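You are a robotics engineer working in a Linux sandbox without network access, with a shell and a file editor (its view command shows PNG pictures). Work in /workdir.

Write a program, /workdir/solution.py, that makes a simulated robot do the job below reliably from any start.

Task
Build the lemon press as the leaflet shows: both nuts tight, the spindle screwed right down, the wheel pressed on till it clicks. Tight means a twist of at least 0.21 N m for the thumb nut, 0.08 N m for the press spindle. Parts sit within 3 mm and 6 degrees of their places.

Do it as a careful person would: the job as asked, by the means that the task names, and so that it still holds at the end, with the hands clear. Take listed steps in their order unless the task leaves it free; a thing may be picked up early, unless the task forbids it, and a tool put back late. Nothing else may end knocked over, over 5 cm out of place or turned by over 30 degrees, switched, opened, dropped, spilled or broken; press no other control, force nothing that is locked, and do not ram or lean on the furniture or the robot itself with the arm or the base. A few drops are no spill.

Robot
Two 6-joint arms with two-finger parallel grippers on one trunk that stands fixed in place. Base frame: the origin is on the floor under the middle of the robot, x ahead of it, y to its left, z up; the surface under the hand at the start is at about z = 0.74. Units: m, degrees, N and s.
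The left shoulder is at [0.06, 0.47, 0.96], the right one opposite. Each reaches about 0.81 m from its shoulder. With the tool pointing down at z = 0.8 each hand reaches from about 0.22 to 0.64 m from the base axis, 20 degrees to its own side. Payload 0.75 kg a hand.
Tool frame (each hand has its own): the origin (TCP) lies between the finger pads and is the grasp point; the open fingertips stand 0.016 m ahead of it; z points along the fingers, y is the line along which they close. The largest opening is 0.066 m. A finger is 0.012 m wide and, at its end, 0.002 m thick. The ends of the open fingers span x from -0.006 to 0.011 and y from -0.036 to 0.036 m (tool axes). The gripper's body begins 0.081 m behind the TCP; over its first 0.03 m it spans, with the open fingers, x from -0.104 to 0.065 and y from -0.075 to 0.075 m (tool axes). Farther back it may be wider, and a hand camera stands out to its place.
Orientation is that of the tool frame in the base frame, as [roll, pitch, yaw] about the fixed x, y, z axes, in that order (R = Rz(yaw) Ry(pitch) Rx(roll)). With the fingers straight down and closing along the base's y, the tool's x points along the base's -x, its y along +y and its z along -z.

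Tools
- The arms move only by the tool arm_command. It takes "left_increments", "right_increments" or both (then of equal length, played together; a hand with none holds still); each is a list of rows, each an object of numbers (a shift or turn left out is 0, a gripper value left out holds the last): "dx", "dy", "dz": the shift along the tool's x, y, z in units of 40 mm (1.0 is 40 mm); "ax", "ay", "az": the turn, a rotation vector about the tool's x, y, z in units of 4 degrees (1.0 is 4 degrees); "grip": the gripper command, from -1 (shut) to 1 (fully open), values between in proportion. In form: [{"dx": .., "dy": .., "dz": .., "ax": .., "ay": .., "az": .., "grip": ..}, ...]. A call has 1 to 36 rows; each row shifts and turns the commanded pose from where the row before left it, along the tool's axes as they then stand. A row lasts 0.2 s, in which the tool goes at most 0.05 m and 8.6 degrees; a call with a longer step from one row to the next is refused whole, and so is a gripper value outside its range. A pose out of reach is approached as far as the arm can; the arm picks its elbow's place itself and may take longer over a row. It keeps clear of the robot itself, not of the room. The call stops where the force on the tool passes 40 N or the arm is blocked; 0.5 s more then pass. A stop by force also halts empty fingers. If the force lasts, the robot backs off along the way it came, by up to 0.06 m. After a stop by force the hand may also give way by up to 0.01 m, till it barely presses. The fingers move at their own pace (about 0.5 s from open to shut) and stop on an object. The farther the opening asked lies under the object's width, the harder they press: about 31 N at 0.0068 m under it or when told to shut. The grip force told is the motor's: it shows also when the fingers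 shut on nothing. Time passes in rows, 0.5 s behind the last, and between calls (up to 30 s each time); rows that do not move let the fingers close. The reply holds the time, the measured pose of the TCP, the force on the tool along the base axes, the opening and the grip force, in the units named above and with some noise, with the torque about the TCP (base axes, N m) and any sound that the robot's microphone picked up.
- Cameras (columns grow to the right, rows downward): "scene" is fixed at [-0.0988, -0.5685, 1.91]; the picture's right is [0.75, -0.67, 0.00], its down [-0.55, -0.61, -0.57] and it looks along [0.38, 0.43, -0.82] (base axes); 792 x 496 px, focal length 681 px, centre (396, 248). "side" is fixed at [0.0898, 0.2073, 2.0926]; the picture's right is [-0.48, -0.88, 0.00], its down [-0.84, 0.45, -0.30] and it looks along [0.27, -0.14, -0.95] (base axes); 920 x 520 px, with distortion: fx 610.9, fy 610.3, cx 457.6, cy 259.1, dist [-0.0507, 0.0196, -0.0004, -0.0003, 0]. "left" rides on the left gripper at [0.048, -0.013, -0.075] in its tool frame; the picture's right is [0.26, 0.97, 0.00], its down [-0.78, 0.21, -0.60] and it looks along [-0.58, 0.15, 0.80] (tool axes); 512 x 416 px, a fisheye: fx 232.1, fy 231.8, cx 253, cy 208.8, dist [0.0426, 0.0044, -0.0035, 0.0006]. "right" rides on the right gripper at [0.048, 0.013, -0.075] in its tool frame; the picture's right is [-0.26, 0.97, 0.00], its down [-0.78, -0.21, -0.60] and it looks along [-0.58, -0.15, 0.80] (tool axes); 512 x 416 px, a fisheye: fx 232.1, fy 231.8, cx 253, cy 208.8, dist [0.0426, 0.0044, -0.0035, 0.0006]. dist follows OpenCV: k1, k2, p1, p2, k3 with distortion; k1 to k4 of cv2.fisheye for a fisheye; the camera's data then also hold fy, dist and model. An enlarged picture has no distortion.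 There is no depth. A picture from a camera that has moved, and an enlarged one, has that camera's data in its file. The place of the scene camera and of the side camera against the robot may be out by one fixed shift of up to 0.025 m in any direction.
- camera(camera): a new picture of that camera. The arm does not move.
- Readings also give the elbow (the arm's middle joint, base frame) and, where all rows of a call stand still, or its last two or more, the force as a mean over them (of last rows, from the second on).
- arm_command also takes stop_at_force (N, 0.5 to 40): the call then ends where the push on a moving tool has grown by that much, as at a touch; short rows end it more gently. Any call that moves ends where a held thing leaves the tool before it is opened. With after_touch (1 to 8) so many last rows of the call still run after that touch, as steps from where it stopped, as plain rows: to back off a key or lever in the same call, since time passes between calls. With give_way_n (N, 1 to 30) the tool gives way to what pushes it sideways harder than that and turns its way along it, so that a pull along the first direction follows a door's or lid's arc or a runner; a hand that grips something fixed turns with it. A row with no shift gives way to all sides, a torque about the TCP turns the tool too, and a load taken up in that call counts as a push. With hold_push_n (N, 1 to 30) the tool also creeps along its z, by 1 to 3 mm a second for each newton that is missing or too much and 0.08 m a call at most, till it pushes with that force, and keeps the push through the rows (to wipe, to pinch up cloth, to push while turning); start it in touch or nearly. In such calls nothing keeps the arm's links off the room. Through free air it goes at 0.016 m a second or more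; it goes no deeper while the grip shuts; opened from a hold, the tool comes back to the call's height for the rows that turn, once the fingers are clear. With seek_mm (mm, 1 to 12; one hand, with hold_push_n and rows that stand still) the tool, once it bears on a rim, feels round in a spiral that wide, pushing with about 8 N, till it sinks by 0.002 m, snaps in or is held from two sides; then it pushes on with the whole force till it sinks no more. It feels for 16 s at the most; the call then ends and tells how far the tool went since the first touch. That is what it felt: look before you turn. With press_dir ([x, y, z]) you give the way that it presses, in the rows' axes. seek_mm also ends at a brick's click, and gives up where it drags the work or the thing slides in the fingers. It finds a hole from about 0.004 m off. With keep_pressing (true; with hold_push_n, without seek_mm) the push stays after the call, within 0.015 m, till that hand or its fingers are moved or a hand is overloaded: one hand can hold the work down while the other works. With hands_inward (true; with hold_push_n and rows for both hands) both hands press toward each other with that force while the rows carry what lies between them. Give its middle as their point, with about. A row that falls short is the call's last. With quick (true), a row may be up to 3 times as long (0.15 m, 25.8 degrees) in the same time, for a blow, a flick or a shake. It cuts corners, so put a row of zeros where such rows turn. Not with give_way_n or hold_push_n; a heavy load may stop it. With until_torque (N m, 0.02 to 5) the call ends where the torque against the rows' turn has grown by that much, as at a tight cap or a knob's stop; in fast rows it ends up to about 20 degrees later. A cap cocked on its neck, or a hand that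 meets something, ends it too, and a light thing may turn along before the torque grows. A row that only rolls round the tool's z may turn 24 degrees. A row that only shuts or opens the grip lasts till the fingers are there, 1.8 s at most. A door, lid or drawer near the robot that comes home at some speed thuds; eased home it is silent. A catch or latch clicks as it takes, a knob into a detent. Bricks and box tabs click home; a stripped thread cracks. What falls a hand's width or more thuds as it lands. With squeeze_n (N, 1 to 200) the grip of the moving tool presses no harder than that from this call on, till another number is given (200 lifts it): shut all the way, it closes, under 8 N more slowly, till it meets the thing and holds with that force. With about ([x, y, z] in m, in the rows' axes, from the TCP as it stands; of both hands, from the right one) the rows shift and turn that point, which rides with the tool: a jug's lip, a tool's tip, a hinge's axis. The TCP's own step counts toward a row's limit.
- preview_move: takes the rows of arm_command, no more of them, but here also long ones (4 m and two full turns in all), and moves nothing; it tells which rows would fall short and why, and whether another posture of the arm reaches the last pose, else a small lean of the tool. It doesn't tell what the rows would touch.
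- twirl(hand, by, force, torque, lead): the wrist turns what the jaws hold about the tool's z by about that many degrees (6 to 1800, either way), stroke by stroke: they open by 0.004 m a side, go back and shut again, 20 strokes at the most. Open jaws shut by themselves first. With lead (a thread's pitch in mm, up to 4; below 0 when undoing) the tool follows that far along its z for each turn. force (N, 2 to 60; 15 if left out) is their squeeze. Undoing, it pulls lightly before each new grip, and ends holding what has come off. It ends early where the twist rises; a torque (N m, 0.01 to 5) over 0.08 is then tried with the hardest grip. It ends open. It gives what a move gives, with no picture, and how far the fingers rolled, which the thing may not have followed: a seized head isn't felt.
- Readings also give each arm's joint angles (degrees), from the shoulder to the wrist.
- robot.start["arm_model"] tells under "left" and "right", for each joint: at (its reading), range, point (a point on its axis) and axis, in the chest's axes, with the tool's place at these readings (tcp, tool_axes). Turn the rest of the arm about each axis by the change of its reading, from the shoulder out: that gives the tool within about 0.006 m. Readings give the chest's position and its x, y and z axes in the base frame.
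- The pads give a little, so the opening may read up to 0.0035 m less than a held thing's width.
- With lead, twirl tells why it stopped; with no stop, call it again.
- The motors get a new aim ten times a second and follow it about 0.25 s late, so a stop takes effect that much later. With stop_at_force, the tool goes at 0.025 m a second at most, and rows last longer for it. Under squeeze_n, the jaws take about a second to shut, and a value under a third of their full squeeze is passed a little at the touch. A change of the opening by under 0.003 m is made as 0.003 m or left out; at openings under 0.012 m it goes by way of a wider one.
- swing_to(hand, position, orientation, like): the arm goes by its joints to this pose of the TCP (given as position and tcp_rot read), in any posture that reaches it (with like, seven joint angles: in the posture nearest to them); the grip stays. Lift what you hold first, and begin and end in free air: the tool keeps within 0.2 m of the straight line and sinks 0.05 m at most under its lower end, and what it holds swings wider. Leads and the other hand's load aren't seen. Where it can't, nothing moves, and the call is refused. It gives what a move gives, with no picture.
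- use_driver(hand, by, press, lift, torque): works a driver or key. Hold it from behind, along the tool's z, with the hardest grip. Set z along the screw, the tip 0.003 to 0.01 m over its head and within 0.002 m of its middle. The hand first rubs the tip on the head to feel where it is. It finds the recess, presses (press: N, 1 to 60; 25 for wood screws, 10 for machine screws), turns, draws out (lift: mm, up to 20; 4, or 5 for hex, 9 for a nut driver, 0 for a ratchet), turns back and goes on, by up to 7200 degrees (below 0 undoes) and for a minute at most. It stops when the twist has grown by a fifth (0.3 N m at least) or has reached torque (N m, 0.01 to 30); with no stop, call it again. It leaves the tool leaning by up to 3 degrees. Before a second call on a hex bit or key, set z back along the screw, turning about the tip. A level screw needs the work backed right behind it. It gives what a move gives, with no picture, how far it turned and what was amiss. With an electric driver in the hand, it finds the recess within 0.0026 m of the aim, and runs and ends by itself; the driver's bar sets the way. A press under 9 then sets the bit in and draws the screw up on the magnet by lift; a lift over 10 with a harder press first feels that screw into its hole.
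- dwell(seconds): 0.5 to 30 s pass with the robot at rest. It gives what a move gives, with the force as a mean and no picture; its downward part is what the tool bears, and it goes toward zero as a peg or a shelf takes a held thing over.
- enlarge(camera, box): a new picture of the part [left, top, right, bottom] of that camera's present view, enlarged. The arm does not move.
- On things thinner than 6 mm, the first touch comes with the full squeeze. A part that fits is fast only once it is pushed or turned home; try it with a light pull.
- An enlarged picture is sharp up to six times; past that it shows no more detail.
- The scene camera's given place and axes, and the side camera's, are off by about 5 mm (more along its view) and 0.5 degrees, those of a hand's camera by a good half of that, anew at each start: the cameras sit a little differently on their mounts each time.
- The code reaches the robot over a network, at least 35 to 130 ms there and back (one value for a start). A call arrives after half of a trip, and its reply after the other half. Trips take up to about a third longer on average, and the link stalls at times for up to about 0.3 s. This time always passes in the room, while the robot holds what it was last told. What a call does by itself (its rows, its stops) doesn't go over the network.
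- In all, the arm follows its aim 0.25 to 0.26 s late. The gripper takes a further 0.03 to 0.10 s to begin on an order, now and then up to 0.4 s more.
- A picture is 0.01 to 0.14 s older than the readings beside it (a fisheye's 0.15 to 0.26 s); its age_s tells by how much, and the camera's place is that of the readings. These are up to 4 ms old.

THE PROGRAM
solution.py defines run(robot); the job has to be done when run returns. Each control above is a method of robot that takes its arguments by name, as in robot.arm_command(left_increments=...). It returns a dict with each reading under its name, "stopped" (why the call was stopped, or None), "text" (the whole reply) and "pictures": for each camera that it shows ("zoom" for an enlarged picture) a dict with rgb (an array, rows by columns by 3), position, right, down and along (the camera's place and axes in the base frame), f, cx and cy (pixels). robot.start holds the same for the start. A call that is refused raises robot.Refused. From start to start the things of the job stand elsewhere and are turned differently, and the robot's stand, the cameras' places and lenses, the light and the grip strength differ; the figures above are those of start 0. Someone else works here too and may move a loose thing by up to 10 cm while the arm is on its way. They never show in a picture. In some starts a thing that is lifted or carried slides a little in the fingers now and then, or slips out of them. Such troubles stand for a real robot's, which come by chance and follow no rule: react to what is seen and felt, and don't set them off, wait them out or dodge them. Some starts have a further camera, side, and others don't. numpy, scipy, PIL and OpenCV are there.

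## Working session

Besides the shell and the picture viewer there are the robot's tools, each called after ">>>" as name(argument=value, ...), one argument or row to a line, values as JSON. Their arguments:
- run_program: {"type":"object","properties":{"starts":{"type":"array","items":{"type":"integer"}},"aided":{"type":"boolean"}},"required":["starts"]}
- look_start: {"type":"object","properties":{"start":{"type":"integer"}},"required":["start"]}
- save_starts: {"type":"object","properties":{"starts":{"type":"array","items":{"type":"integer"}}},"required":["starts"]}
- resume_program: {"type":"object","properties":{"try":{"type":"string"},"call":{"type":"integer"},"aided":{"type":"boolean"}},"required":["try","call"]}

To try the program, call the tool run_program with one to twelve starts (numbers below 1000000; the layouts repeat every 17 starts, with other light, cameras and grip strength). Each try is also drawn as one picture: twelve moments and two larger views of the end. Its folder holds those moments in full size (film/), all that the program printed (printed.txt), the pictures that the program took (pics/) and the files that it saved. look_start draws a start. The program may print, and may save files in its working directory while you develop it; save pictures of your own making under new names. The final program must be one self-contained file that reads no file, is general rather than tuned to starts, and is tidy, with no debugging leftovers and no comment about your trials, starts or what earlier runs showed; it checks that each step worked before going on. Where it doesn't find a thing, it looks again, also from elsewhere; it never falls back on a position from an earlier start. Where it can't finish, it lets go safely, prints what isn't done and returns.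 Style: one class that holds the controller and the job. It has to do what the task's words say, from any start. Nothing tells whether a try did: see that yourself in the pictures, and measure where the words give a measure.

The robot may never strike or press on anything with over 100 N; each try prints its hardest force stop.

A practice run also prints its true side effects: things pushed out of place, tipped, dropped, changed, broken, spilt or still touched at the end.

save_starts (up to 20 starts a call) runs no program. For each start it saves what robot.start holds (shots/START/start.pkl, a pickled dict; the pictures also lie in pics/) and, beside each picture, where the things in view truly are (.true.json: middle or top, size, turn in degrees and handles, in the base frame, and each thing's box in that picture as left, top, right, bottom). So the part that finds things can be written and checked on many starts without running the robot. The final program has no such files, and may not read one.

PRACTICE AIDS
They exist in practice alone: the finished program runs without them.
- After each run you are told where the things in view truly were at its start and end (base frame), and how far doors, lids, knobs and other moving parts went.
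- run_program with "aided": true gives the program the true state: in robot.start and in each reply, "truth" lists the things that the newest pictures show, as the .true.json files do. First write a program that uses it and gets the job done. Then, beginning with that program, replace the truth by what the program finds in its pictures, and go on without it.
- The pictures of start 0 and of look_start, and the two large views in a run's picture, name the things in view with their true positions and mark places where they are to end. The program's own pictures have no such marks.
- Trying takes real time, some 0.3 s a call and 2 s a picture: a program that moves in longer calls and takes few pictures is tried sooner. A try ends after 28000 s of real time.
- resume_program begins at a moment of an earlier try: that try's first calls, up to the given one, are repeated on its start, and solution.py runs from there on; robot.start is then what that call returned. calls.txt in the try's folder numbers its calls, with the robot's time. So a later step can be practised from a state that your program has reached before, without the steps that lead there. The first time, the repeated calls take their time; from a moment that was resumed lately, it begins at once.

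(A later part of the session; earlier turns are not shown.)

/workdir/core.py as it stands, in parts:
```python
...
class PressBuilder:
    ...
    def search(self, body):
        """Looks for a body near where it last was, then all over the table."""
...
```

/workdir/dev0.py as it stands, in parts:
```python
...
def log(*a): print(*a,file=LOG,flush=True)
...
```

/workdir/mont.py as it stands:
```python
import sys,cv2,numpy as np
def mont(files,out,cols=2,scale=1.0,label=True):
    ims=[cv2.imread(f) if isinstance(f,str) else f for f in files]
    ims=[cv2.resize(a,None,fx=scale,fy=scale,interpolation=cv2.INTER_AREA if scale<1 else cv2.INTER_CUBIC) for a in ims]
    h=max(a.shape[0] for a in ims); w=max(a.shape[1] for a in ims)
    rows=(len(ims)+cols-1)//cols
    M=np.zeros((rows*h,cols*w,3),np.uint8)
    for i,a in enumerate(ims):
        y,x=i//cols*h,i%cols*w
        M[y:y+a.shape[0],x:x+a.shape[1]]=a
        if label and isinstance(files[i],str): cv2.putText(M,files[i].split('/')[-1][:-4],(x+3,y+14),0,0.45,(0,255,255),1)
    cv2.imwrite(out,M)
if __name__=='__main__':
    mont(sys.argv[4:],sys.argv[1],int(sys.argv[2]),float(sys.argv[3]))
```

View /workdir/v/a.png

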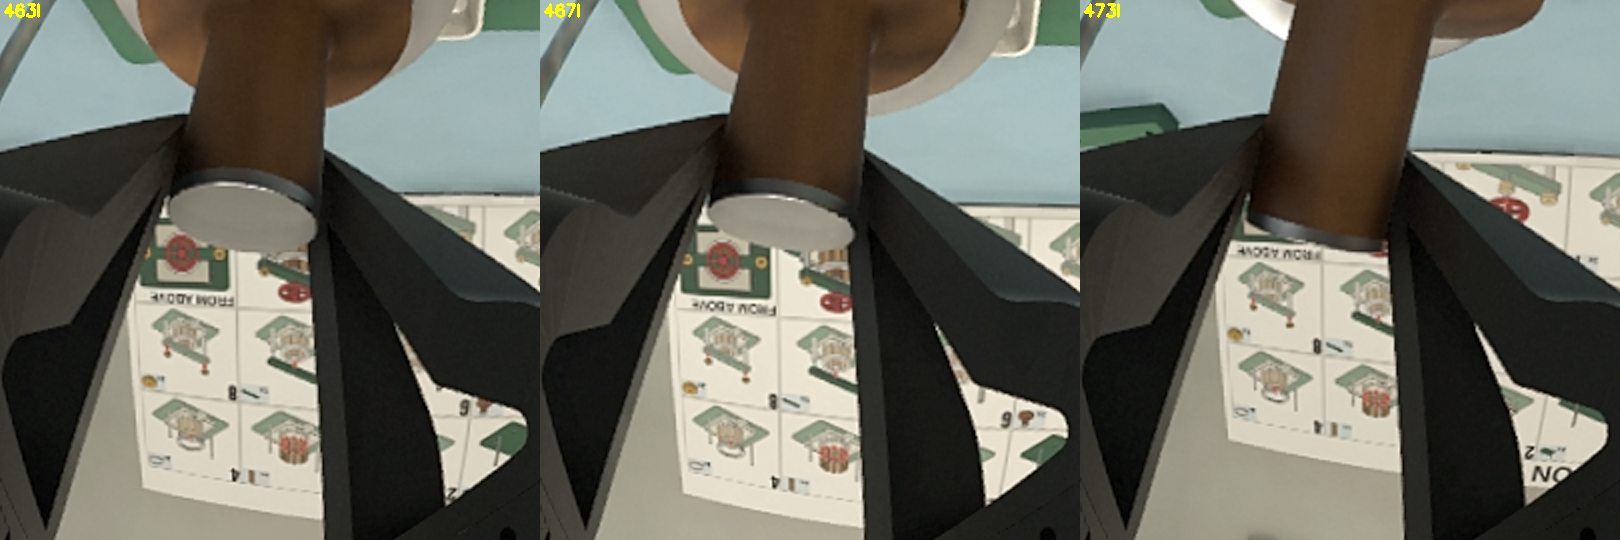

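```bash
cd /workdir && for s in 18 22 17 20; do echo "== $s"; sed -n '/===== fit_beam/,/===== fit_nuts/p' runs/019_start$s/log.txt | grep -A60 "put_in" | grep "settle\|lower\|confirm beam\|TROUBLE" | cut -c1-90 | tail -n +2 | head -14; done;  for s in 19 31 17 18; do echo "== $s"; sed -n '/===== fit_spindle/,/screw_home/p' runs/019_start$s/log.txt | grep -A90 "start_thread" | grep "settle\|lower\|confirm spindle\|TROUBLE" | cut -c1-90 | tail -n +2; done
```

```text
== 18
  [548] settle R -> None miss [-0.2 -0.9 -3.3] n4 
 [549] lower R -> -2.23 miss [ 0.3 -0.9 -2.2] n1 
 [550] confirm beam -> True [-0.1  0.   0.   0.   0.1 -0. ] [0.99, [0.55, 0.86, 0.16]] 
 [553] lower R -> 11.13 miss [ 1.2 -0.4 11.1] n3 
 TROUBLE put_in the beam sticks on its way in
 [555] confirm beam -> True [-0.3 -0.1 -0.1 -0.2 -2.3  0.2] [0.77, [0.56, 0.88, 0.05]] 
[557] confirm beam -> True [ 0.4 -0.  -0.2 -0.  -2.3  0. ] [0.97, [0.57, 0.88, 0.06]] 
  [560] confirm beam -> True [ 0. -0. -0. -0.  0. -0.] [1.0, [0.56, 0.87, 0.24]] 
  [564] settle R -> None miss [ 0.6  1.2 -3.5] n4 
 [565] lower R -> 0.13 miss [ 0.2 -0.4  0.1] n1 
 [566] confirm beam -> True [-0.1 -0.   0.1 -0.1 -0.3  0. ] [0.95, [0.57, 0.88, 0.25]] 
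 [568] lower R -> 0.68 miss [0.4 0.4 0.7] n2 
  [571] confirm beam -> True [ 0.4 -0.3 -1.3  0.4 -0.  -0.1] [0.94, [0.79, 0.9, 0.26]] 
  [571] confirm beam -> True [ 0.  -0.2 -0.5  0.   0.  -0.1] [0.94, [0.79, 0.9, 0.26]] 
== 22
  [558] settle R -> None miss [ 0.2 -0.2 -2.8] n4 
 [560] lower R -> -2.39 miss [ 0.4 -0.4 -2.4] n2 
 [561] confirm beam -> True [ 0.1  0.   0.1  0.2 -0.  -0. ] [0.98, [0.56, 0.84, 0.15]] 
 [563] lower R -> 18.55 miss [ 1.2  0.7 18.5] n2 
 TROUBLE put_in the beam sticks on its way in
 [565] confirm beam -> True [ 0.1  0.   0.2 -0.1 -0.3  0.1] [0.98, [0.55, 0.84, 0.13]] 
[567] confirm beam -> True [-0.2 -0.  -0.2 -0.2  0.1 -0. ] [0.99, [0.55, 0.85, 0.16]] 
  [570] confirm beam -> True [-0.2 -0.  -0.2 -0.2  0.1 -0. ] [0.99, [0.56, 0.84, 0.13]] 
  [574] settle R -> None miss [ 0.6  0.4 -1.8] n4 
 [575] lower R -> -2.49 miss [ 0.1 -0.2 -2.5] n1 
 [576] confirm beam -> True [ 0.1 -0.   0.2 -0.1 -0.  -0. ] [0.98, [0.55, 0.84, 0.16]] 
 [578] lower R -> 0.59 miss [-0.1 -0.7  0.6] n2 
  [581] confirm beam -> True [ 0.5 -0.3 -1.2  0.2  0.4  0.1] [0.93, [0.81, 0.86, 0.2]] 
  [581] confirm beam -> True [ 0.6 -0.3 -0.5  0.   0.1  0.1] [0.95, [0.81, 0.86, 0.2]] 
== 17
  [570] settle R -> None miss [0.1 0.3 2. ] n4 
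 [571] lower R -> -5.62 miss [ 0.6 -1.3 -5.6] n1 
 [572] confirm beam -> True [ 0.1  0.  -0.1  0.  -0.4 -0. ] [0.93, [0.61, 0.89, 0.12]] 
 [574] lower R -> 0.51 miss [-0.  -0.6  0.5] n2 
  [577] confirm beam -> True [-0.6  0.6 -1.   0.7 -0.2  0.2] [0.9, [0.84, 0.84, 0.16]] 
  [577] confirm beam -> True [-0.6  0.6 -0.4  0.1 -0.   0.1] [0.91, [0.83, 0.85, 0.15]] 
== 20
  [518] settle R -> None miss [0.1 0.7 1.9] n4 
 [519] lower R -> -3.17 miss [-0.4 -0.5 -3.2] n1 
 [520] confirm beam -> True [ 0.1  0.  -0.1  0.   0.3  0. ] [0.93, [0.69, 0.85, 0.23]] 
 [522] lower R -> 0.42 miss [-0.5  0.3  0.4] n2 
  [525] confirm beam -> True [-0.  -0.  -1.1  0.2  0.3  0.1] [0.96, [0.83, 0.87, 0.23]] 
  [525] confirm beam -> True [ 0.2 -0.1 -0.3  0.1  0.   0.1] [0.93, [0.83, 0.87, 0.23]] 
== 19
  [788] confirm spindle -> True [-0.  -0.  -0.2 -0.2 -0.2 -0. ] [0.9, [0.64, 0.81, 0.3]] 
  [789] settle L -> None miss [-0.1  0.1 -0.1] n1 
 [790] lower L -> 1.49 miss [-0.2 -2.5  1.5] n1 
 [791] confirm spindle -> True [-0.2  0.  -0.2  0.3  1.4 -0. ] [0.86, [0.64, 0.8, 0.26]] 
 [793] lower L -> 7.06 miss [-0.  -1.5  7.1] n2 
 TROUBLE start_thread the spindle sticks before its thread
 [795] confirm spindle -> True [-0.1  0.   0.1  0.   0.1 -0. ] [0.91, [0.63, 0.8, 0.31]] 
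[797] confirm spindle -> True [-0.1  0.   0.1 -0.   0.3  0. ] [0.83, [0.89, 0.81, 0.47]] 
 [799] confirm spindle -> True [ 0.1 -0.  -0.   0.1 -0.2 -0. ] [0.82, [0.61, 0.79, 0.27]] 
  [801] confirm spindle -> True [-0.1 -0.   0.  -0.1  0.1 -0. ] [0.84, [0.6, 0.81, 0.24]] 
  [802] settle L -> None miss [ 0.5 -0.8  0.5] n1 
 [803] lower L -> 1.21 miss [ 0.4 -0.4  1.2] n1 
 [804] confirm spindle -> True [ 0.   0.  -0.   0.1 -0.1 -0. ] [0.92, [0.59, 0.81, 0.24]] 
 [805] lower L -> 1.83 miss [-0.  -1.1  1.8] n1 
 [807] confirm spindle -> True [-0.7  0.7  0.2  0.8 -2.1 -0. ] [0.74, [0.76, 0.86, 0.0], 0
== 31
  [843] confirm spindle -> True [ 0.1 -0.  -0.   0.1 -0.2 -0. ] [0.81, [0.53, 0.83, 0.27]]
  [844] settle L -> None miss [ 0.2  0.3 -0.8] n1 
 [845] lower L -> 1.86 miss [-0.7 -0.7  1.9] n1 
 [846] confirm spindle -> True [-0.2 -0.1 -0.2 -0.3  1.   0. ] [0.86, [0.59, 0.78, 0.25]] 
 [848] lower L -> 15.84 miss [-1.6 -3.9 15.8] n2 
 TROUBLE start_thread the spindle sticks before its thread
 [850] confirm spindle -> True [-1.6 -1.  -0.1 -3.4  8.   0. ] [0.62, [0.6, 0.74, 0.29], 0
[852] confirm spindle -> True [-0.3 -0.2 -0.2 -0.5  0.6  0. ] [0.87, [0.95, 0.84, 0.43]] 
 [854] confirm spindle -> True [ 0.2  0.1  0.2  0.4 -0.  -0. ] [0.85, [0.64, 0.76, 0.17]] 
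  [856] confirm spindle -> True [ 0.2  0.   0.2  0.1 -0.2 -0. ] [0.79, [0.64, 0.76, 0.07]]
  [860] settle L -> None miss [ 0.1 -0.5 -2.8] n4 
 [861] lower L -> 1.92 miss [0.6 0.4 1.9] n1 
 [862] confirm spindle -> True [ 0.   0.   0.1  0.1  0.1 -0. ] [0.8, [0.63, 0.75, 0.01]] 
 [864] lower L -> 0.85 miss [-0.3 -0.5  0.8] n2 
 [866] confirm spindle -> True [-1.7 -0.1  3.6  0.8  1.9 -0. ] [0.45, 0.58, [0.78, 0.84, 0
== 17
  [824] confirm spindle -> True [ 0.1 -0.  -0.2  0.  -0.3 -0. ] [0.88, [0.66, 0.83, 0.27]]
  [828] settle L -> None miss [0.1 0.8 3.1] n4 
 [829] lower L -> -1.66 miss [-0.1 -1.7 -1.7] n1 
 [830] confirm spindle -> True [ 0.1  0.  -0.2  0.2 -0.3 -0. ] [0.86, [0.64, 0.8, 0.25]] 
 [832] lower L -> 2.30 miss [-0.5 -1.   2.3] n2 
 [834] confirm spindle -> True [-0.5 -0.2  0.5 -0.6 -0.9 -0. ] [0.86, [0.62, 0.83, 0.0]] 
== 18
  [844] confirm spindle -> True [ 0.1 -0.  -0.   0.  -0.2 -0. ] [0.92, [0.61, 0.83, 0.24]]
  [848] settle L -> None miss [-0.2 -0.7 -2.8] n4 
 [849] lower L -> 0.55 miss [-0.2 -0.9  0.6] n1 
 [850] confirm spindle -> True [ 0.1  0.1 -0.   0.3  0.  -0. ] [0.9, [0.58, 0.81, 0.23]] 
 [851] lower L -> 1.93 miss [ 0.4 -0.6  1.9] n1 
 [853] confirm spindle -> True [-2.8 -2.8 -1.7 -3.5  1.5 -0. ] [0.73, [0.74, 0.86, 0.0], 0
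```

```bash
cd /workdir && sed -n '/===== fit_spindle/,/screw_home/p' runs/019_start28/log.txt | grep -A150 "start_thread" | grep -v "confirm base\|confirm beam" | cut -c1-150 | head -70; sed -n '/===== fit_wheel/,/set_aside/p' runs/019_start28/log.txt | cut -c1-150 | head -70
```

```text
[778 t1116]> start_thread L . [   0.     0.   140.8 -165.     0.     0. ]
 [779] travel L -> None miss [ 0.8  1.7 -1. ] n1 
 [780] confirm spindle -> True [-0.1 -0.  -0.3 -0.3 -0.2  0. ] [0.87, [0.64, 0.78, 0.23]] 
 [780 t1123]> line_up L . [  0.    0.  140.8  12.4   0.    0. ] (0,0)
  [782] confirm spindle -> True [-0.1  0.1 -0.2  0.1  0.  -0. ] [0.85, [0.59, 0.8, 0.29]] 
  [786] settle L -> None miss [-0.6 -0.2 -0.7] n4 
 [788] lower L -> 2.41 miss [ 0.5 -0.8  2.4] n2 
 [789] confirm spindle -> True [-0.1  0.1  0.4  0.6  1.9  0. ] [0.87, [0.64, 0.81, 0.27]] 
 [791] lower L -> 17.18 miss [-0.1 -4.6 17.2] n2 
 TROUBLE start_thread the spindle sticks before its thread
[792 t1137]> recover
 [793] confirm spindle -> True [-2.1  0.1 -0.   1.5  9.9  0. ] [0.56, [0.65, 0.78, 0.27], 0.87, [0.59, 0.81, 0.28]] 
[793] plan spindle -> <left cost 0.26 tilt 2/10 twirl>  
[794] travel L -> None miss [ 0.9  1.8 -1.6] n1 
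[795] confirm spindle -> True [-0.  -0.  -0.   0.2  0.2 -0. ] [0.84, [0.99, 0.8, 0.37]] 
[795 t1140]> start_thread L . [  0.    0.  140.8 -45.    0.    0. ]
 [796] travel L -> None miss [-0.4  1.3 -1.9] n1 
 [797] confirm spindle -> True [ 0.  -0.1 -0.1 -0.4 -0.1  0. ] [0.88, [0.65, 0.81, 0.1]] 
 [797 t1145]> line_up L . [  0.    0.  140.8  23.1   0.    0. ] (0,0)
  [799] confirm spindle -> True [-0.1 -0.  -0.2 -0.1  0.2 -0. ] [0.9, [0.69, 0.81, 0.01]] 
  [801] settle L -> None miss [-0.2  0.2 -1. ] n2 
 [803] lower L -> 2.54 miss [-0.6 -1.3  2.5] n2 
 [804] confirm spindle -> True [-0.1  0.1 -0.2  0.4  0.9 -0. ] [0.82, [0.81, 0.76, 0.0]] 
 [806] lower L -> 14.31 miss [ 0.4 -8.6 14.3] n2 
 TROUBLE start_thread the spindle sticks before its thread
[807 t1156]> recover
 [808] confirm spindle -> True [-3.3  0.7 -0.8  3.8 15.3 -0.3] [0.52, 0.96, [1.0, 0.61, 0.0]] 
[808] plan spindle -> <left cost 0.72 tilt 13/27 twirl>  
[809] travel L -> None miss [ 0.8  2.3 -1.6] n1 
[810] confirm spindle -> False [0. 0. 0. 0. 0. 0.] [0.97, [1.0, 0.19, 0.0], 0.96, [1.0, 0.19, 0.0], 0.98, [1.0, 0.19, 0.0], 0.98, [1.0, 0.19, 0.0]] 
[810 t1160]> recover
 [811] confirm spindle -> False [0. 0. 0. 0. 0. 0.] [0.97, [1.0, 0.19, 0.0], 0.96, [1.0, 0.19, 0.0], 0.98, [1.0, 0.19, 0.0], 0.97, [1.0, 0.19, 0.0]] 
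 [811 t1160]> put_down L
  [812] travel L -> None miss [-1.1  0.5 -1.5] n1 
  [813] lower L -> -2.93 miss [-0.6  0.3 -2.9] n1 
  [814] lower L -> 1.18 miss [-0.2  0.4  1.2] n1 
  [815] lower L -> -1.57 miss [-0.9 -0.  -1.6] n1 
  [816] lower L -> -1.22 miss [-1.3 -0.2 -1.2] n1 
  [818] lower L -> 3.16 miss [0.5 0.5 3.2] n2 
  [820] lower L -> 8.30 miss [1.3 1.  8.3] n2 
  [821] set_grip L ->  open 46.5 f 0.1 
 [822 t1176]> search spindle
  [822 t1176]> look_round [549.3 484.9 770. ]
   [824] travel L -> None miss [-0.9  0.1  0. ] n2 
   [826] travel L -> None miss [-0.2 -0.3  0.3] n1 
   [828] travel L -> None miss [0.3 0.4 0. ] n1 
  [829] confirm spindle -> True [-1.5  0.  -0.1  0.   0.   0. ] [0.74, [1.0, 0.92, 0.93], 0.75] 
  [829] confirm spindle -> True [ 1.4  0.7 -0.9 -0.1 -0.1 -0.1] [0.8, [1.0, 0.91, 0.92]] 
  [829] confirm spindle -> True [-1.2 -2.6 -0.2 -0.2  0.   0.1] [0.79, [1.0, 0.92, 0.93]] 
[829] plan spindle -> None  
[829 t1188]> set_aside spindle .
 [829] plan spindle -> None  
 [829] plan spindle -> None  
 [829] plan spindle -> None  
 [829] plan spindle -> None  
 [829] plan spindle -> None  
 [829] plan spindle -> None  
 [829] plan spindle -> None  
 [829] plan spindle -> None  
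 [829] plan spindle -> None  
 [829] plan spindle -> None  
 [829] plan spindle -> None  
 [829] plan spindle -> None  
 [829] plan spindle -> None  
 [829] plan spindle -> None  
 [829] plan spindle -> None  
 [829] plan spindle -> <left cost 3.67 tilt 45/40 shift>  
 [829] plan spindle -> <right cost 1.55 tilt 1/35 offer>  
 [829] plan spindle -> <left cost 3.67 tilt 45/40 shift>  
 [829 t1188]> pick L spindle .
===== fit_wheel 978 t 1415.1 real 2316 cpu 193
[978] plan wheel -> <right cost 1.88 tilt 30/30 carry>  
[978 t1415]> pick R wheel .
 [980] travel L -> None miss [ 1.1 -1.9  2.3] n2 
 [980 t1420]> close_in R wheel .
  [982] travel R -> None miss [-0.1  0.5  0.2] n2 
  [983] confirm wheel -> True [ 0.2  0.4 -0.7  0.1  0.   0. ] [0.77, [0.94, 0.8, 0.5]] 
  [985] confirm wheel -> True [ 0.1 -0.2  0.3  0.  -0.  -0. ] [0.73, [0.89, 0.81, 0.42], 0.74] 
  [985] settle R -> None miss [0.1 1.5 1.3] n0 
  [988] settle R -> None miss [ 0.5 -0.9 -0.5] n2 
  [989] set_grip R ->  open 22.6 f 33.6 
 [991] confirm wheel -> True [ 0.4 -0.4  0.6  1.   0.4 -0. ] [0.77, [0.71, 0.81, 0.47]] 
[991] plan wheel -> <right cost 0.85 tilt 30/31 carry>  
[992] travel R -> None miss [ 1.  -1.1 -2.5] n1 cpu0.7
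[993] confirm wheel -> True [ 0.   0.1 -0.1  0.5 -0.1 -0. ] [0.76, [0.78, 0.71, 0.26]] 
[993] confirm base -> False [0. 0. 0. 0. 0. 0.] [0.0, 0.0] 
[993] confirm beam -> False [0. 0. 0. 0. 0. 0.] [0.45] 
[993 t1440]> recover
 [994] confirm wheel -> True [-0.1  0.1  0.1  0.2  0.1 -0. ] [0.75, [0.8, 0.71, 0.26]] 
 [994 t1440]> search base
  [994 t1440]> look_round [381.9  83.5 770. ]
   [995] travel R -> None miss [-0.   0.3  1.7] n1 
   [996] travel L -> None miss [1.6 0.2 1.5] n1 
   [998] travel L -> None miss [ 0.2  0.2 -0.2] n1 
   [1000] travel L -> None miss [-0.8  0.2 -0.8] n1 
  [1001] confirm base -> True [-0.1  0.5 -0.1  0.  -0.  -3.2] [0.5, 0.8, [0.86, 0.9, 0.37]] 
  [1001] confirm base -> True [ 0.4  0.   1.   0.  -0.1 -0.3] [0.87, [0.97, 0.69, 0.6]] 
  [1001] confirm base -> True [ 0.3 -0.8  0.9 -0.  -0.1 -0.1] [0.95, [0.98, 0.77, 0.53]] 
[1001] plan wheel -> <right cost 0.72 tilt 0/32 carry>  
[1002] travel L -> None miss [-0.4 -1.   2.7] n1 
[1003] travel R -> None miss [ 0.6 -1.5 -3.2] n1 
[1004] confirm wheel -> True [-0.1  0.2 -0.   0.3  0.3 -0. ] [0.73, [0.8, 0.7, 0.34], 0.72, 0.72, 0.72] 
[1004] confirm base -> True [-0.2 -0.1  0.4  0.   0.   0.1] [0.78, [0.54, 0.84, 0.34]] 
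[1004] confirm beam -> True [ 0.3 -0.1 -0.4  0.   0.   0. ] [0.78, [0.64, 0.77, 0.22]] 
[1004 t1464]> press_on R . [   0.    0.   14. -165.    0.    0.]
 [1004 t1464]> line_up R . [   0.    0.   14. -165.    0.    0.] (0,0)
  [1006] confirm wheel -> True [-0.1  0.1  0.2 -0.1  0.1 -0. ] [0.8, [0.79, 0.68, 0.34]] 
  [1006] confirm base -> True [ 0.3 -0.2 -0.2 -0.  -0.   0. ] [0.81, [0.54, 0.84, 0.31]] 
  [1006] confirm beam -> True [ 0.2  0.  -0.2 -0.  -0.  -0. ] [0.82, [0.59, 0.7, 0.21]] 
  [1007] settle R -> None miss [-0.2  0.1 -1.4] n1 
 [1009] lower R -> 5.71 miss [0.5 1.6 5.7] n2 
 [1009 t1470]> line_up R . [   0.    0.   14. -165.    0.    0.] (0,0)
  [1011] confirm wheel -> True [-0.2  0.3  0.4  5.4  5.7  0. ] [0.54, 0.77, [0.74, 0.68, 0.36]] 
  [1011] confirm base -> True [-0.1  0.1  0.5  0.1  0.   0.1] [1.0, [0.49, 0.83, 0.3]] 
  [1011] confirm beam -> True [ 0.2 -0.2 -0.1  0.   0.  -0. ] [0.83, [0.61, 0.61, 0.22]] 
  [1013] confirm wheel -> True [-0.  -0.  -0.1  0.2  0.3  0. ] [0.72, [0.77, 0.7, 0.27], 0.73, 0.73, 0.72] 
  [1013] confirm base -> False [0. 0. 0. 0. 0. 0.] [0.0, 0.0] 
  [1013] confirm beam -> True [-0.1  0.  -0.3  0.  -0.  -0.1] [0.85, [0.49, 0.7, 0.28]] 
  [1017] settle R -> None miss [0.7 0.  1.3] n4 
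 [1019] lower R -> 6.09 miss [1.  2.5 6.1] n2 
 [1019 t1480]> line_up R . [   0.    0.   14. -165.    0.    0.] (1.20,0)
  [1021] confirm wheel -> True [ 0.1  0.2  0.6  6.7  7.3 -0. ] [0.51, 0.68, [0.79, 0.63, 0.29], 0.72, 0.76] cpu0.8
  [1021] confirm base -> False [0. 0. 0. 0. 0. 0.] [0.0, 0.0] 
  [1021] confirm beam -> True [-0.1  0.1 -0.5  0.   0.  -0. ] [0.85, [0.51, 0.66, 0.33]] 
  [1023] confirm wheel -> True [-0.   0.   0.1  0.2  0.1 -0. ] [0.72, [0.78, 0.65, 0.11], 0.72, 0.72, 0.72] 
  [1023] confirm base -> False [0. 0. 0. 0. 0. 0.] [0.0, 0.0] 
  [1023] confirm beam -> True [ 0.3  0.3 -0.4  0.1 -0.  -0.1] [0.9, [0.55, 0.69, 0.35]] 
  [1027] settle R -> None miss [-0.1 -0.2  2.3] n4 
 [1029] lower R -> 7.86 miss [0.3 2.6 7.9] n2 
 [1029 t1492]> line_up R . [   0.    0.   14. -165.    0.    0.] (-0.60,1)
  [1031] confirm wheel -> True [-0.1  0.  -0.   0.2  0.1 -0. ] [0.74, [0.8, 0.66, 0.12], 0.72, 0.73, 0.74] 
  [1031] confirm base -> False [0. 0. 0. 0. 0. 0.] [0.0, 0.0] 
  [1031] confirm beam -> True [-0.2 -0.  -0.4  0.   0.  -0. ] [0.89, [0.55, 0.71, 0.35]] 
  [1031] settle R -> None miss [ 0.   0.1 -0.1] n0 
 [1033] lower R -> 7.91 miss [1.  2.5 7.9] n2 
 [1033 t1496]> line_up R . [   0.    0.   14. -165.    0.    0.] (-0.60,-1)
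  [1035] confirm wheel -> True [-0.1  0.   0.1  0.5  0.6  0. ] [0.76, [0.79, 0.64, 0.1]] 
  [1035] confirm base -> False [0. 0. 0. 0. 0. 0.] [0.0, 0.0] 
  [1035] confirm beam -> True [ 0.1  0.2 -0.2  0.   0.  -0. ] [0.91, [0.57, 0.7, 0.34]] 
  [1039] settle R -> None miss [1.2 0.3 3.2] n4 
```

```bash
cd /workdir && export OMP_NUM_THREADS=1; cat > t40.py <<'EOF'
# lateral error of first lowering after settle
import re,glob,numpy as np
np.set_printoptions(precision=2,suppress=True,linewidth=200)
R={}
for f in sorted(glob.glob('runs/019_*/log.txt')):
    step=None; prev=None
    for l in open(f):
        if l.startswith('====='): step=l.split()[1]
        m=re.search(r'\[(\d+)\] (settle|lower) (L|R) -> \S+ miss \[(.*?)\] n(\d+)',l)
        if m:
            v=np.array(m[4].split(),float)
            if m[2]=='lower' and prev and prev[0]=='settle': R.setdefault((step,m[3]),[]).append(np.r_[prev[1],prev[2],v])
            prev=(m[2],v,int(m[5]))
for k,v in R.items():
    v=np.array(v); print(k,len(v),'settle mean',v[:,:4].mean(0),'sd',v[:,:3].std(0),'| lower mean',v[:,4:].mean(0),'sd',v[:,4:].std(0))
EOF
python3 t40.py; python3 aims.py 019_start17 left 822-832; python3 aims.py 019_start19 left 787-793
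```

```text
('fit_pan', 'L') 10 settle mean [-0.03  0.07 -0.83  3.2 ] sd [0.59 0.39 0.79] | lower mean [ 1.25 -0.3   1.17] sd [0.68 0.63 0.4 ]
('fit_pan', 'R') 23 settle mean [-0.25 -0.16 -0.7   3.22] sd [0.5  0.52 1.96] | lower mean [0.32 0.27 0.8 ] sd [0.73 0.73 0.92]
('fit_staves', 'L') 113 settle mean [ 0.15 -0.24 -1.86  3.35] sd [0.58 0.69 1.47] | lower mean [-0.08  0.02  0.14] sd [0.61 0.86 2.7 ]
('fit_hoop', 'L') 10 settle mean [ 0.18 -0.35 -1.15  3.3 ] sd [0.28 0.59 1.09] | lower mean [ 0.49 -0.2   0.54] sd [0.55 0.52 0.85]
('fit_ram', 'L') 13 settle mean [-0.15  0.23 -1.71  2.92] sd [0.65 0.57 1.4 ] | lower mean [ 0.04 -0.2  -0.01] sd [0.53 0.68 1.73]
('fit_tubes', 'R') 18 settle mean [ 0.01  0.2  -0.76  3.  ] sd [0.53 0.76 1.63] | lower mean [-0.08 -0.14 -0.75] sd [0.43 0.55 1.9 ]
('fit_beam', 'R') 12 settle mean [ 0.24  0.16 -1.32  3.67] sd [0.46 0.6  1.74] | lower mean [-0.18 -0.65 -1.88] sd [0.68 0.52 2.95]
('fit_nuts', 'L') 13 settle mean [-0.02 -0.29  0.15  2.38] sd [0.3  0.45 0.65] | lower mean [ 0.11 -0.1   0.9 ] sd [0.63 0.7  2.08]
('fit_nuts', 'R') 10 settle mean [ 0.08  0.16 -0.13  2.7 ] sd [0.39 0.27 1.24] | lower mean [-0.6   0.24  0.39] sd [0.23 0.22 1.25]
('fit_spindle', 'L') 14 settle mean [-0.21 -0.01 -1.15  3.  ] sd [0.48 0.74 2.81] | lower mean [-0.09 -0.59  0.59] sd [0.37 1.08 1.5 ]
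('fit_wheel', 'R') 18 settle mean [ 0.19  0.26 -0.01  3.  ] sd [0.62 0.46 1.95] | lower mean [0.36 0.57 3.41] sd [0.77 1.25 3.76]
('fit_spindle', 'R') 2 settle mean [ 0.4  0.3 -0.5  2.5] sd [0.1 0.1 0.4] | lower mean [ 1.55 -0.25  1.1 ] sd [0.35 0.45 0.3 ]
('fit_tubes', 'L') 1 settle mean [ 0.1 -0.4 -1.2  1. ] sd [0. 0. 0.] | lower mean [-0.1 -0.2  1.5] sd [0. 0. 0.]
825 t1210.2 n3 daim [-0.   -0.    0.97 -0.2  -0.51  0.  ] dq [-0.01  0.01  1.78 -0.37 -1.2   0.05] lead [ 0.   -2.9   0.18 -0.22 -0.17  0.13] F [ 2.7 -5.4  0.3]
826 t1211.3 n3 daim [ 0.   -0.46  0.    0.45 -0.   -0.28] dq [-0.01 -0.01 -0.05  0.08  0.13 -0.01] lead [ 0.01 -3.35  0.23  0.15 -0.3  -0.14] F [ 1.9 -0.8  0.1]
827 t1212.5 n3 daim [ 0.   -0.47 -0.    0.13  0.    0.  ] dq [ 0.05 -0.7   0.41  0.18 -0.08  0.04] lead [-0.04 -3.11 -0.18  0.1  -0.22 -0.18] F [ 0.5  0.1 -0.8]
828 t1213.7 n3 daim [ 0.   -0.    0.   -0.34 -0.35 -0.14] dq [-0.04 -0.25 -0.03 -0.11 -0.22 -0.44] lead [-0.   -2.86 -0.15 -0.12 -0.35  0.12] F [ 0.9 -1.6  0.2]
829 t1215.5 n5 daim [ 0.27  3.5   0.87 -0.23 -1.14  0.5 ] dq [ 0.26  1.    1.03 -0.28 -1.84  0.46] lead [ 0.01 -0.36 -0.3  -0.08  0.35  0.16] F [ 2.3 -0.6  1. ]
831 t1217.4 n5 daim [-0.06  0.75  1.49 -0.07 -1.89  0.07] dq [ 0.01  0.28  1.56 -0.06 -1.62  0.2 ] lead [-0.07  0.11 -0.38 -0.09  0.08  0.03] F [-5.3  6.3  3.9]
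832 t1218.1 n1 daim [-0.1   0.4  -0.26 -0.04  0.33 -0.11] dq [-0.01  0.01 -0.01 -0.   -0.01 -0.11] lead [-0.16  0.5  -0.63 -0.13  0.42  0.03] F [-0.2 -1.4  7.2]

789 t1149.1 n3 daim [-0.    0.39  0.    0.47 -0.33  0.  ] dq [ 0.06  0.37  0.08  0.15 -0.32 -0.03] lead [ 0.19 -0.35 -0.03  0.15 -0.44  0.19] F [0.7 0.  0.9]
790 t1150.3 n3 daim [ 0.12  0.29  1.52 -0.69 -1.79  0.24] dq [ 0.26  0.4   0.94 -0.21 -1.88  0.27] lead [ 0.05 -0.47  0.55 -0.34 -0.35  0.15] F [ 2.3 -5.8 11.4]
792 t1152.5 n7 daim [-0.64 -2.22  3.21  1.16 -4.17 -0.94] dq [-0.31 -1.47  3.3   0.92 -3.95 -0.72] lead [-0.28 -1.22  0.46 -0.1  -0.57 -0.07] F [ 1.2 -4.2  0.2]
793 t1153.3 n1 daim [-0.08  0.54  0.25 -0.11 -0.2   0.03] dq [-0.19  0.05  0.95  0.06 -1.08 -0.06] lead [-0.17 -0.73 -0.24 -0.27  0.31  0.02] F [ 0.5 -3.5  1. ]
```

```bash
cd /workdir && export OMP_NUM_THREADS=1; python3 show.py 019_start28 977 1006 1011 1031 -c 130,40,390,300 -s 2.4 -n 2 -o; sed -n '/===== fit_spindle/,/===== fit_wheel/p' runs/019_start28/log.txt | grep "stroke\|take_thread\|TROUBLE\|start_thread\|screw_home" | tail -32 | cut -c1-100
```

```text
[795 t1140]> start_thread L . [  0.    0.  140.8 -45.    0.    0. ]
 TROUBLE start_thread the spindle sticks before its thread
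[883 t1276]> start_thread L . [  0.    0.  140.8 -60.    0.    0. ]
[896 t1295]> screw_home spindle .
 [904] take_thread L spindle -> None z 148.8 tcp [-1.2  0.5 18. ] 
 [905] stroke L -> 0.03 wound 290 
 [911] take_thread L spindle -> None z 147.8 tcp [-0.2  0.5 18.3] 
 [912] stroke L -> 0.01 wound 290 
 [920] take_thread L spindle -> None z 146.2 tcp [ 0.3  0.1 17.7] 
 [921] stroke L -> 0.01 wound 290 
 [929] take_thread L spindle -> None z 145.2 tcp [ 0.   0.6 18.1] 
 [930] stroke L -> 0.02 wound 290 
 [938] take_thread L spindle -> None z 144.0 tcp [ 0.3  0.2 18.7] 
 [939] stroke L -> 0.03 wound 290 
 [947] take_thread L spindle -> None z 142.5 tcp [-1.7  0.7 16.7] 
 [948] stroke L -> 0.02 wound 290 
 [954] take_thread L spindle -> None z 141.2 tcp [-0.2  0.1 18. ] 
 [955] stroke L -> 0.13 wound 170 
 [961] take_thread L spindle -> None z 140.3 tcp [-0.  -0.  15.7] 
 [962] stroke L -> 0.17 wound 1 
 [963] stroke L -> 0.15 wound 3 
 [964] stroke L -> 0.14 wound 5 
 [965] stroke L -> 0.16 wound 7 
 [966] stroke L -> 0.14 wound 9 
 [967] stroke L -> 0.15 wound 11 
 [968] stroke L -> 0.16 wound 13 
 [969] stroke L -> 0.16 wound 15 
 [970] stroke L -> 0.16 wound 17 
 [971] stroke L -> 0.14 wound 19 
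 [972] stroke L -> 0.12 wound 21 
 [973] stroke L -> 0.15 wound 23 
 [974] stroke L -> 0.17 wound 25 
```

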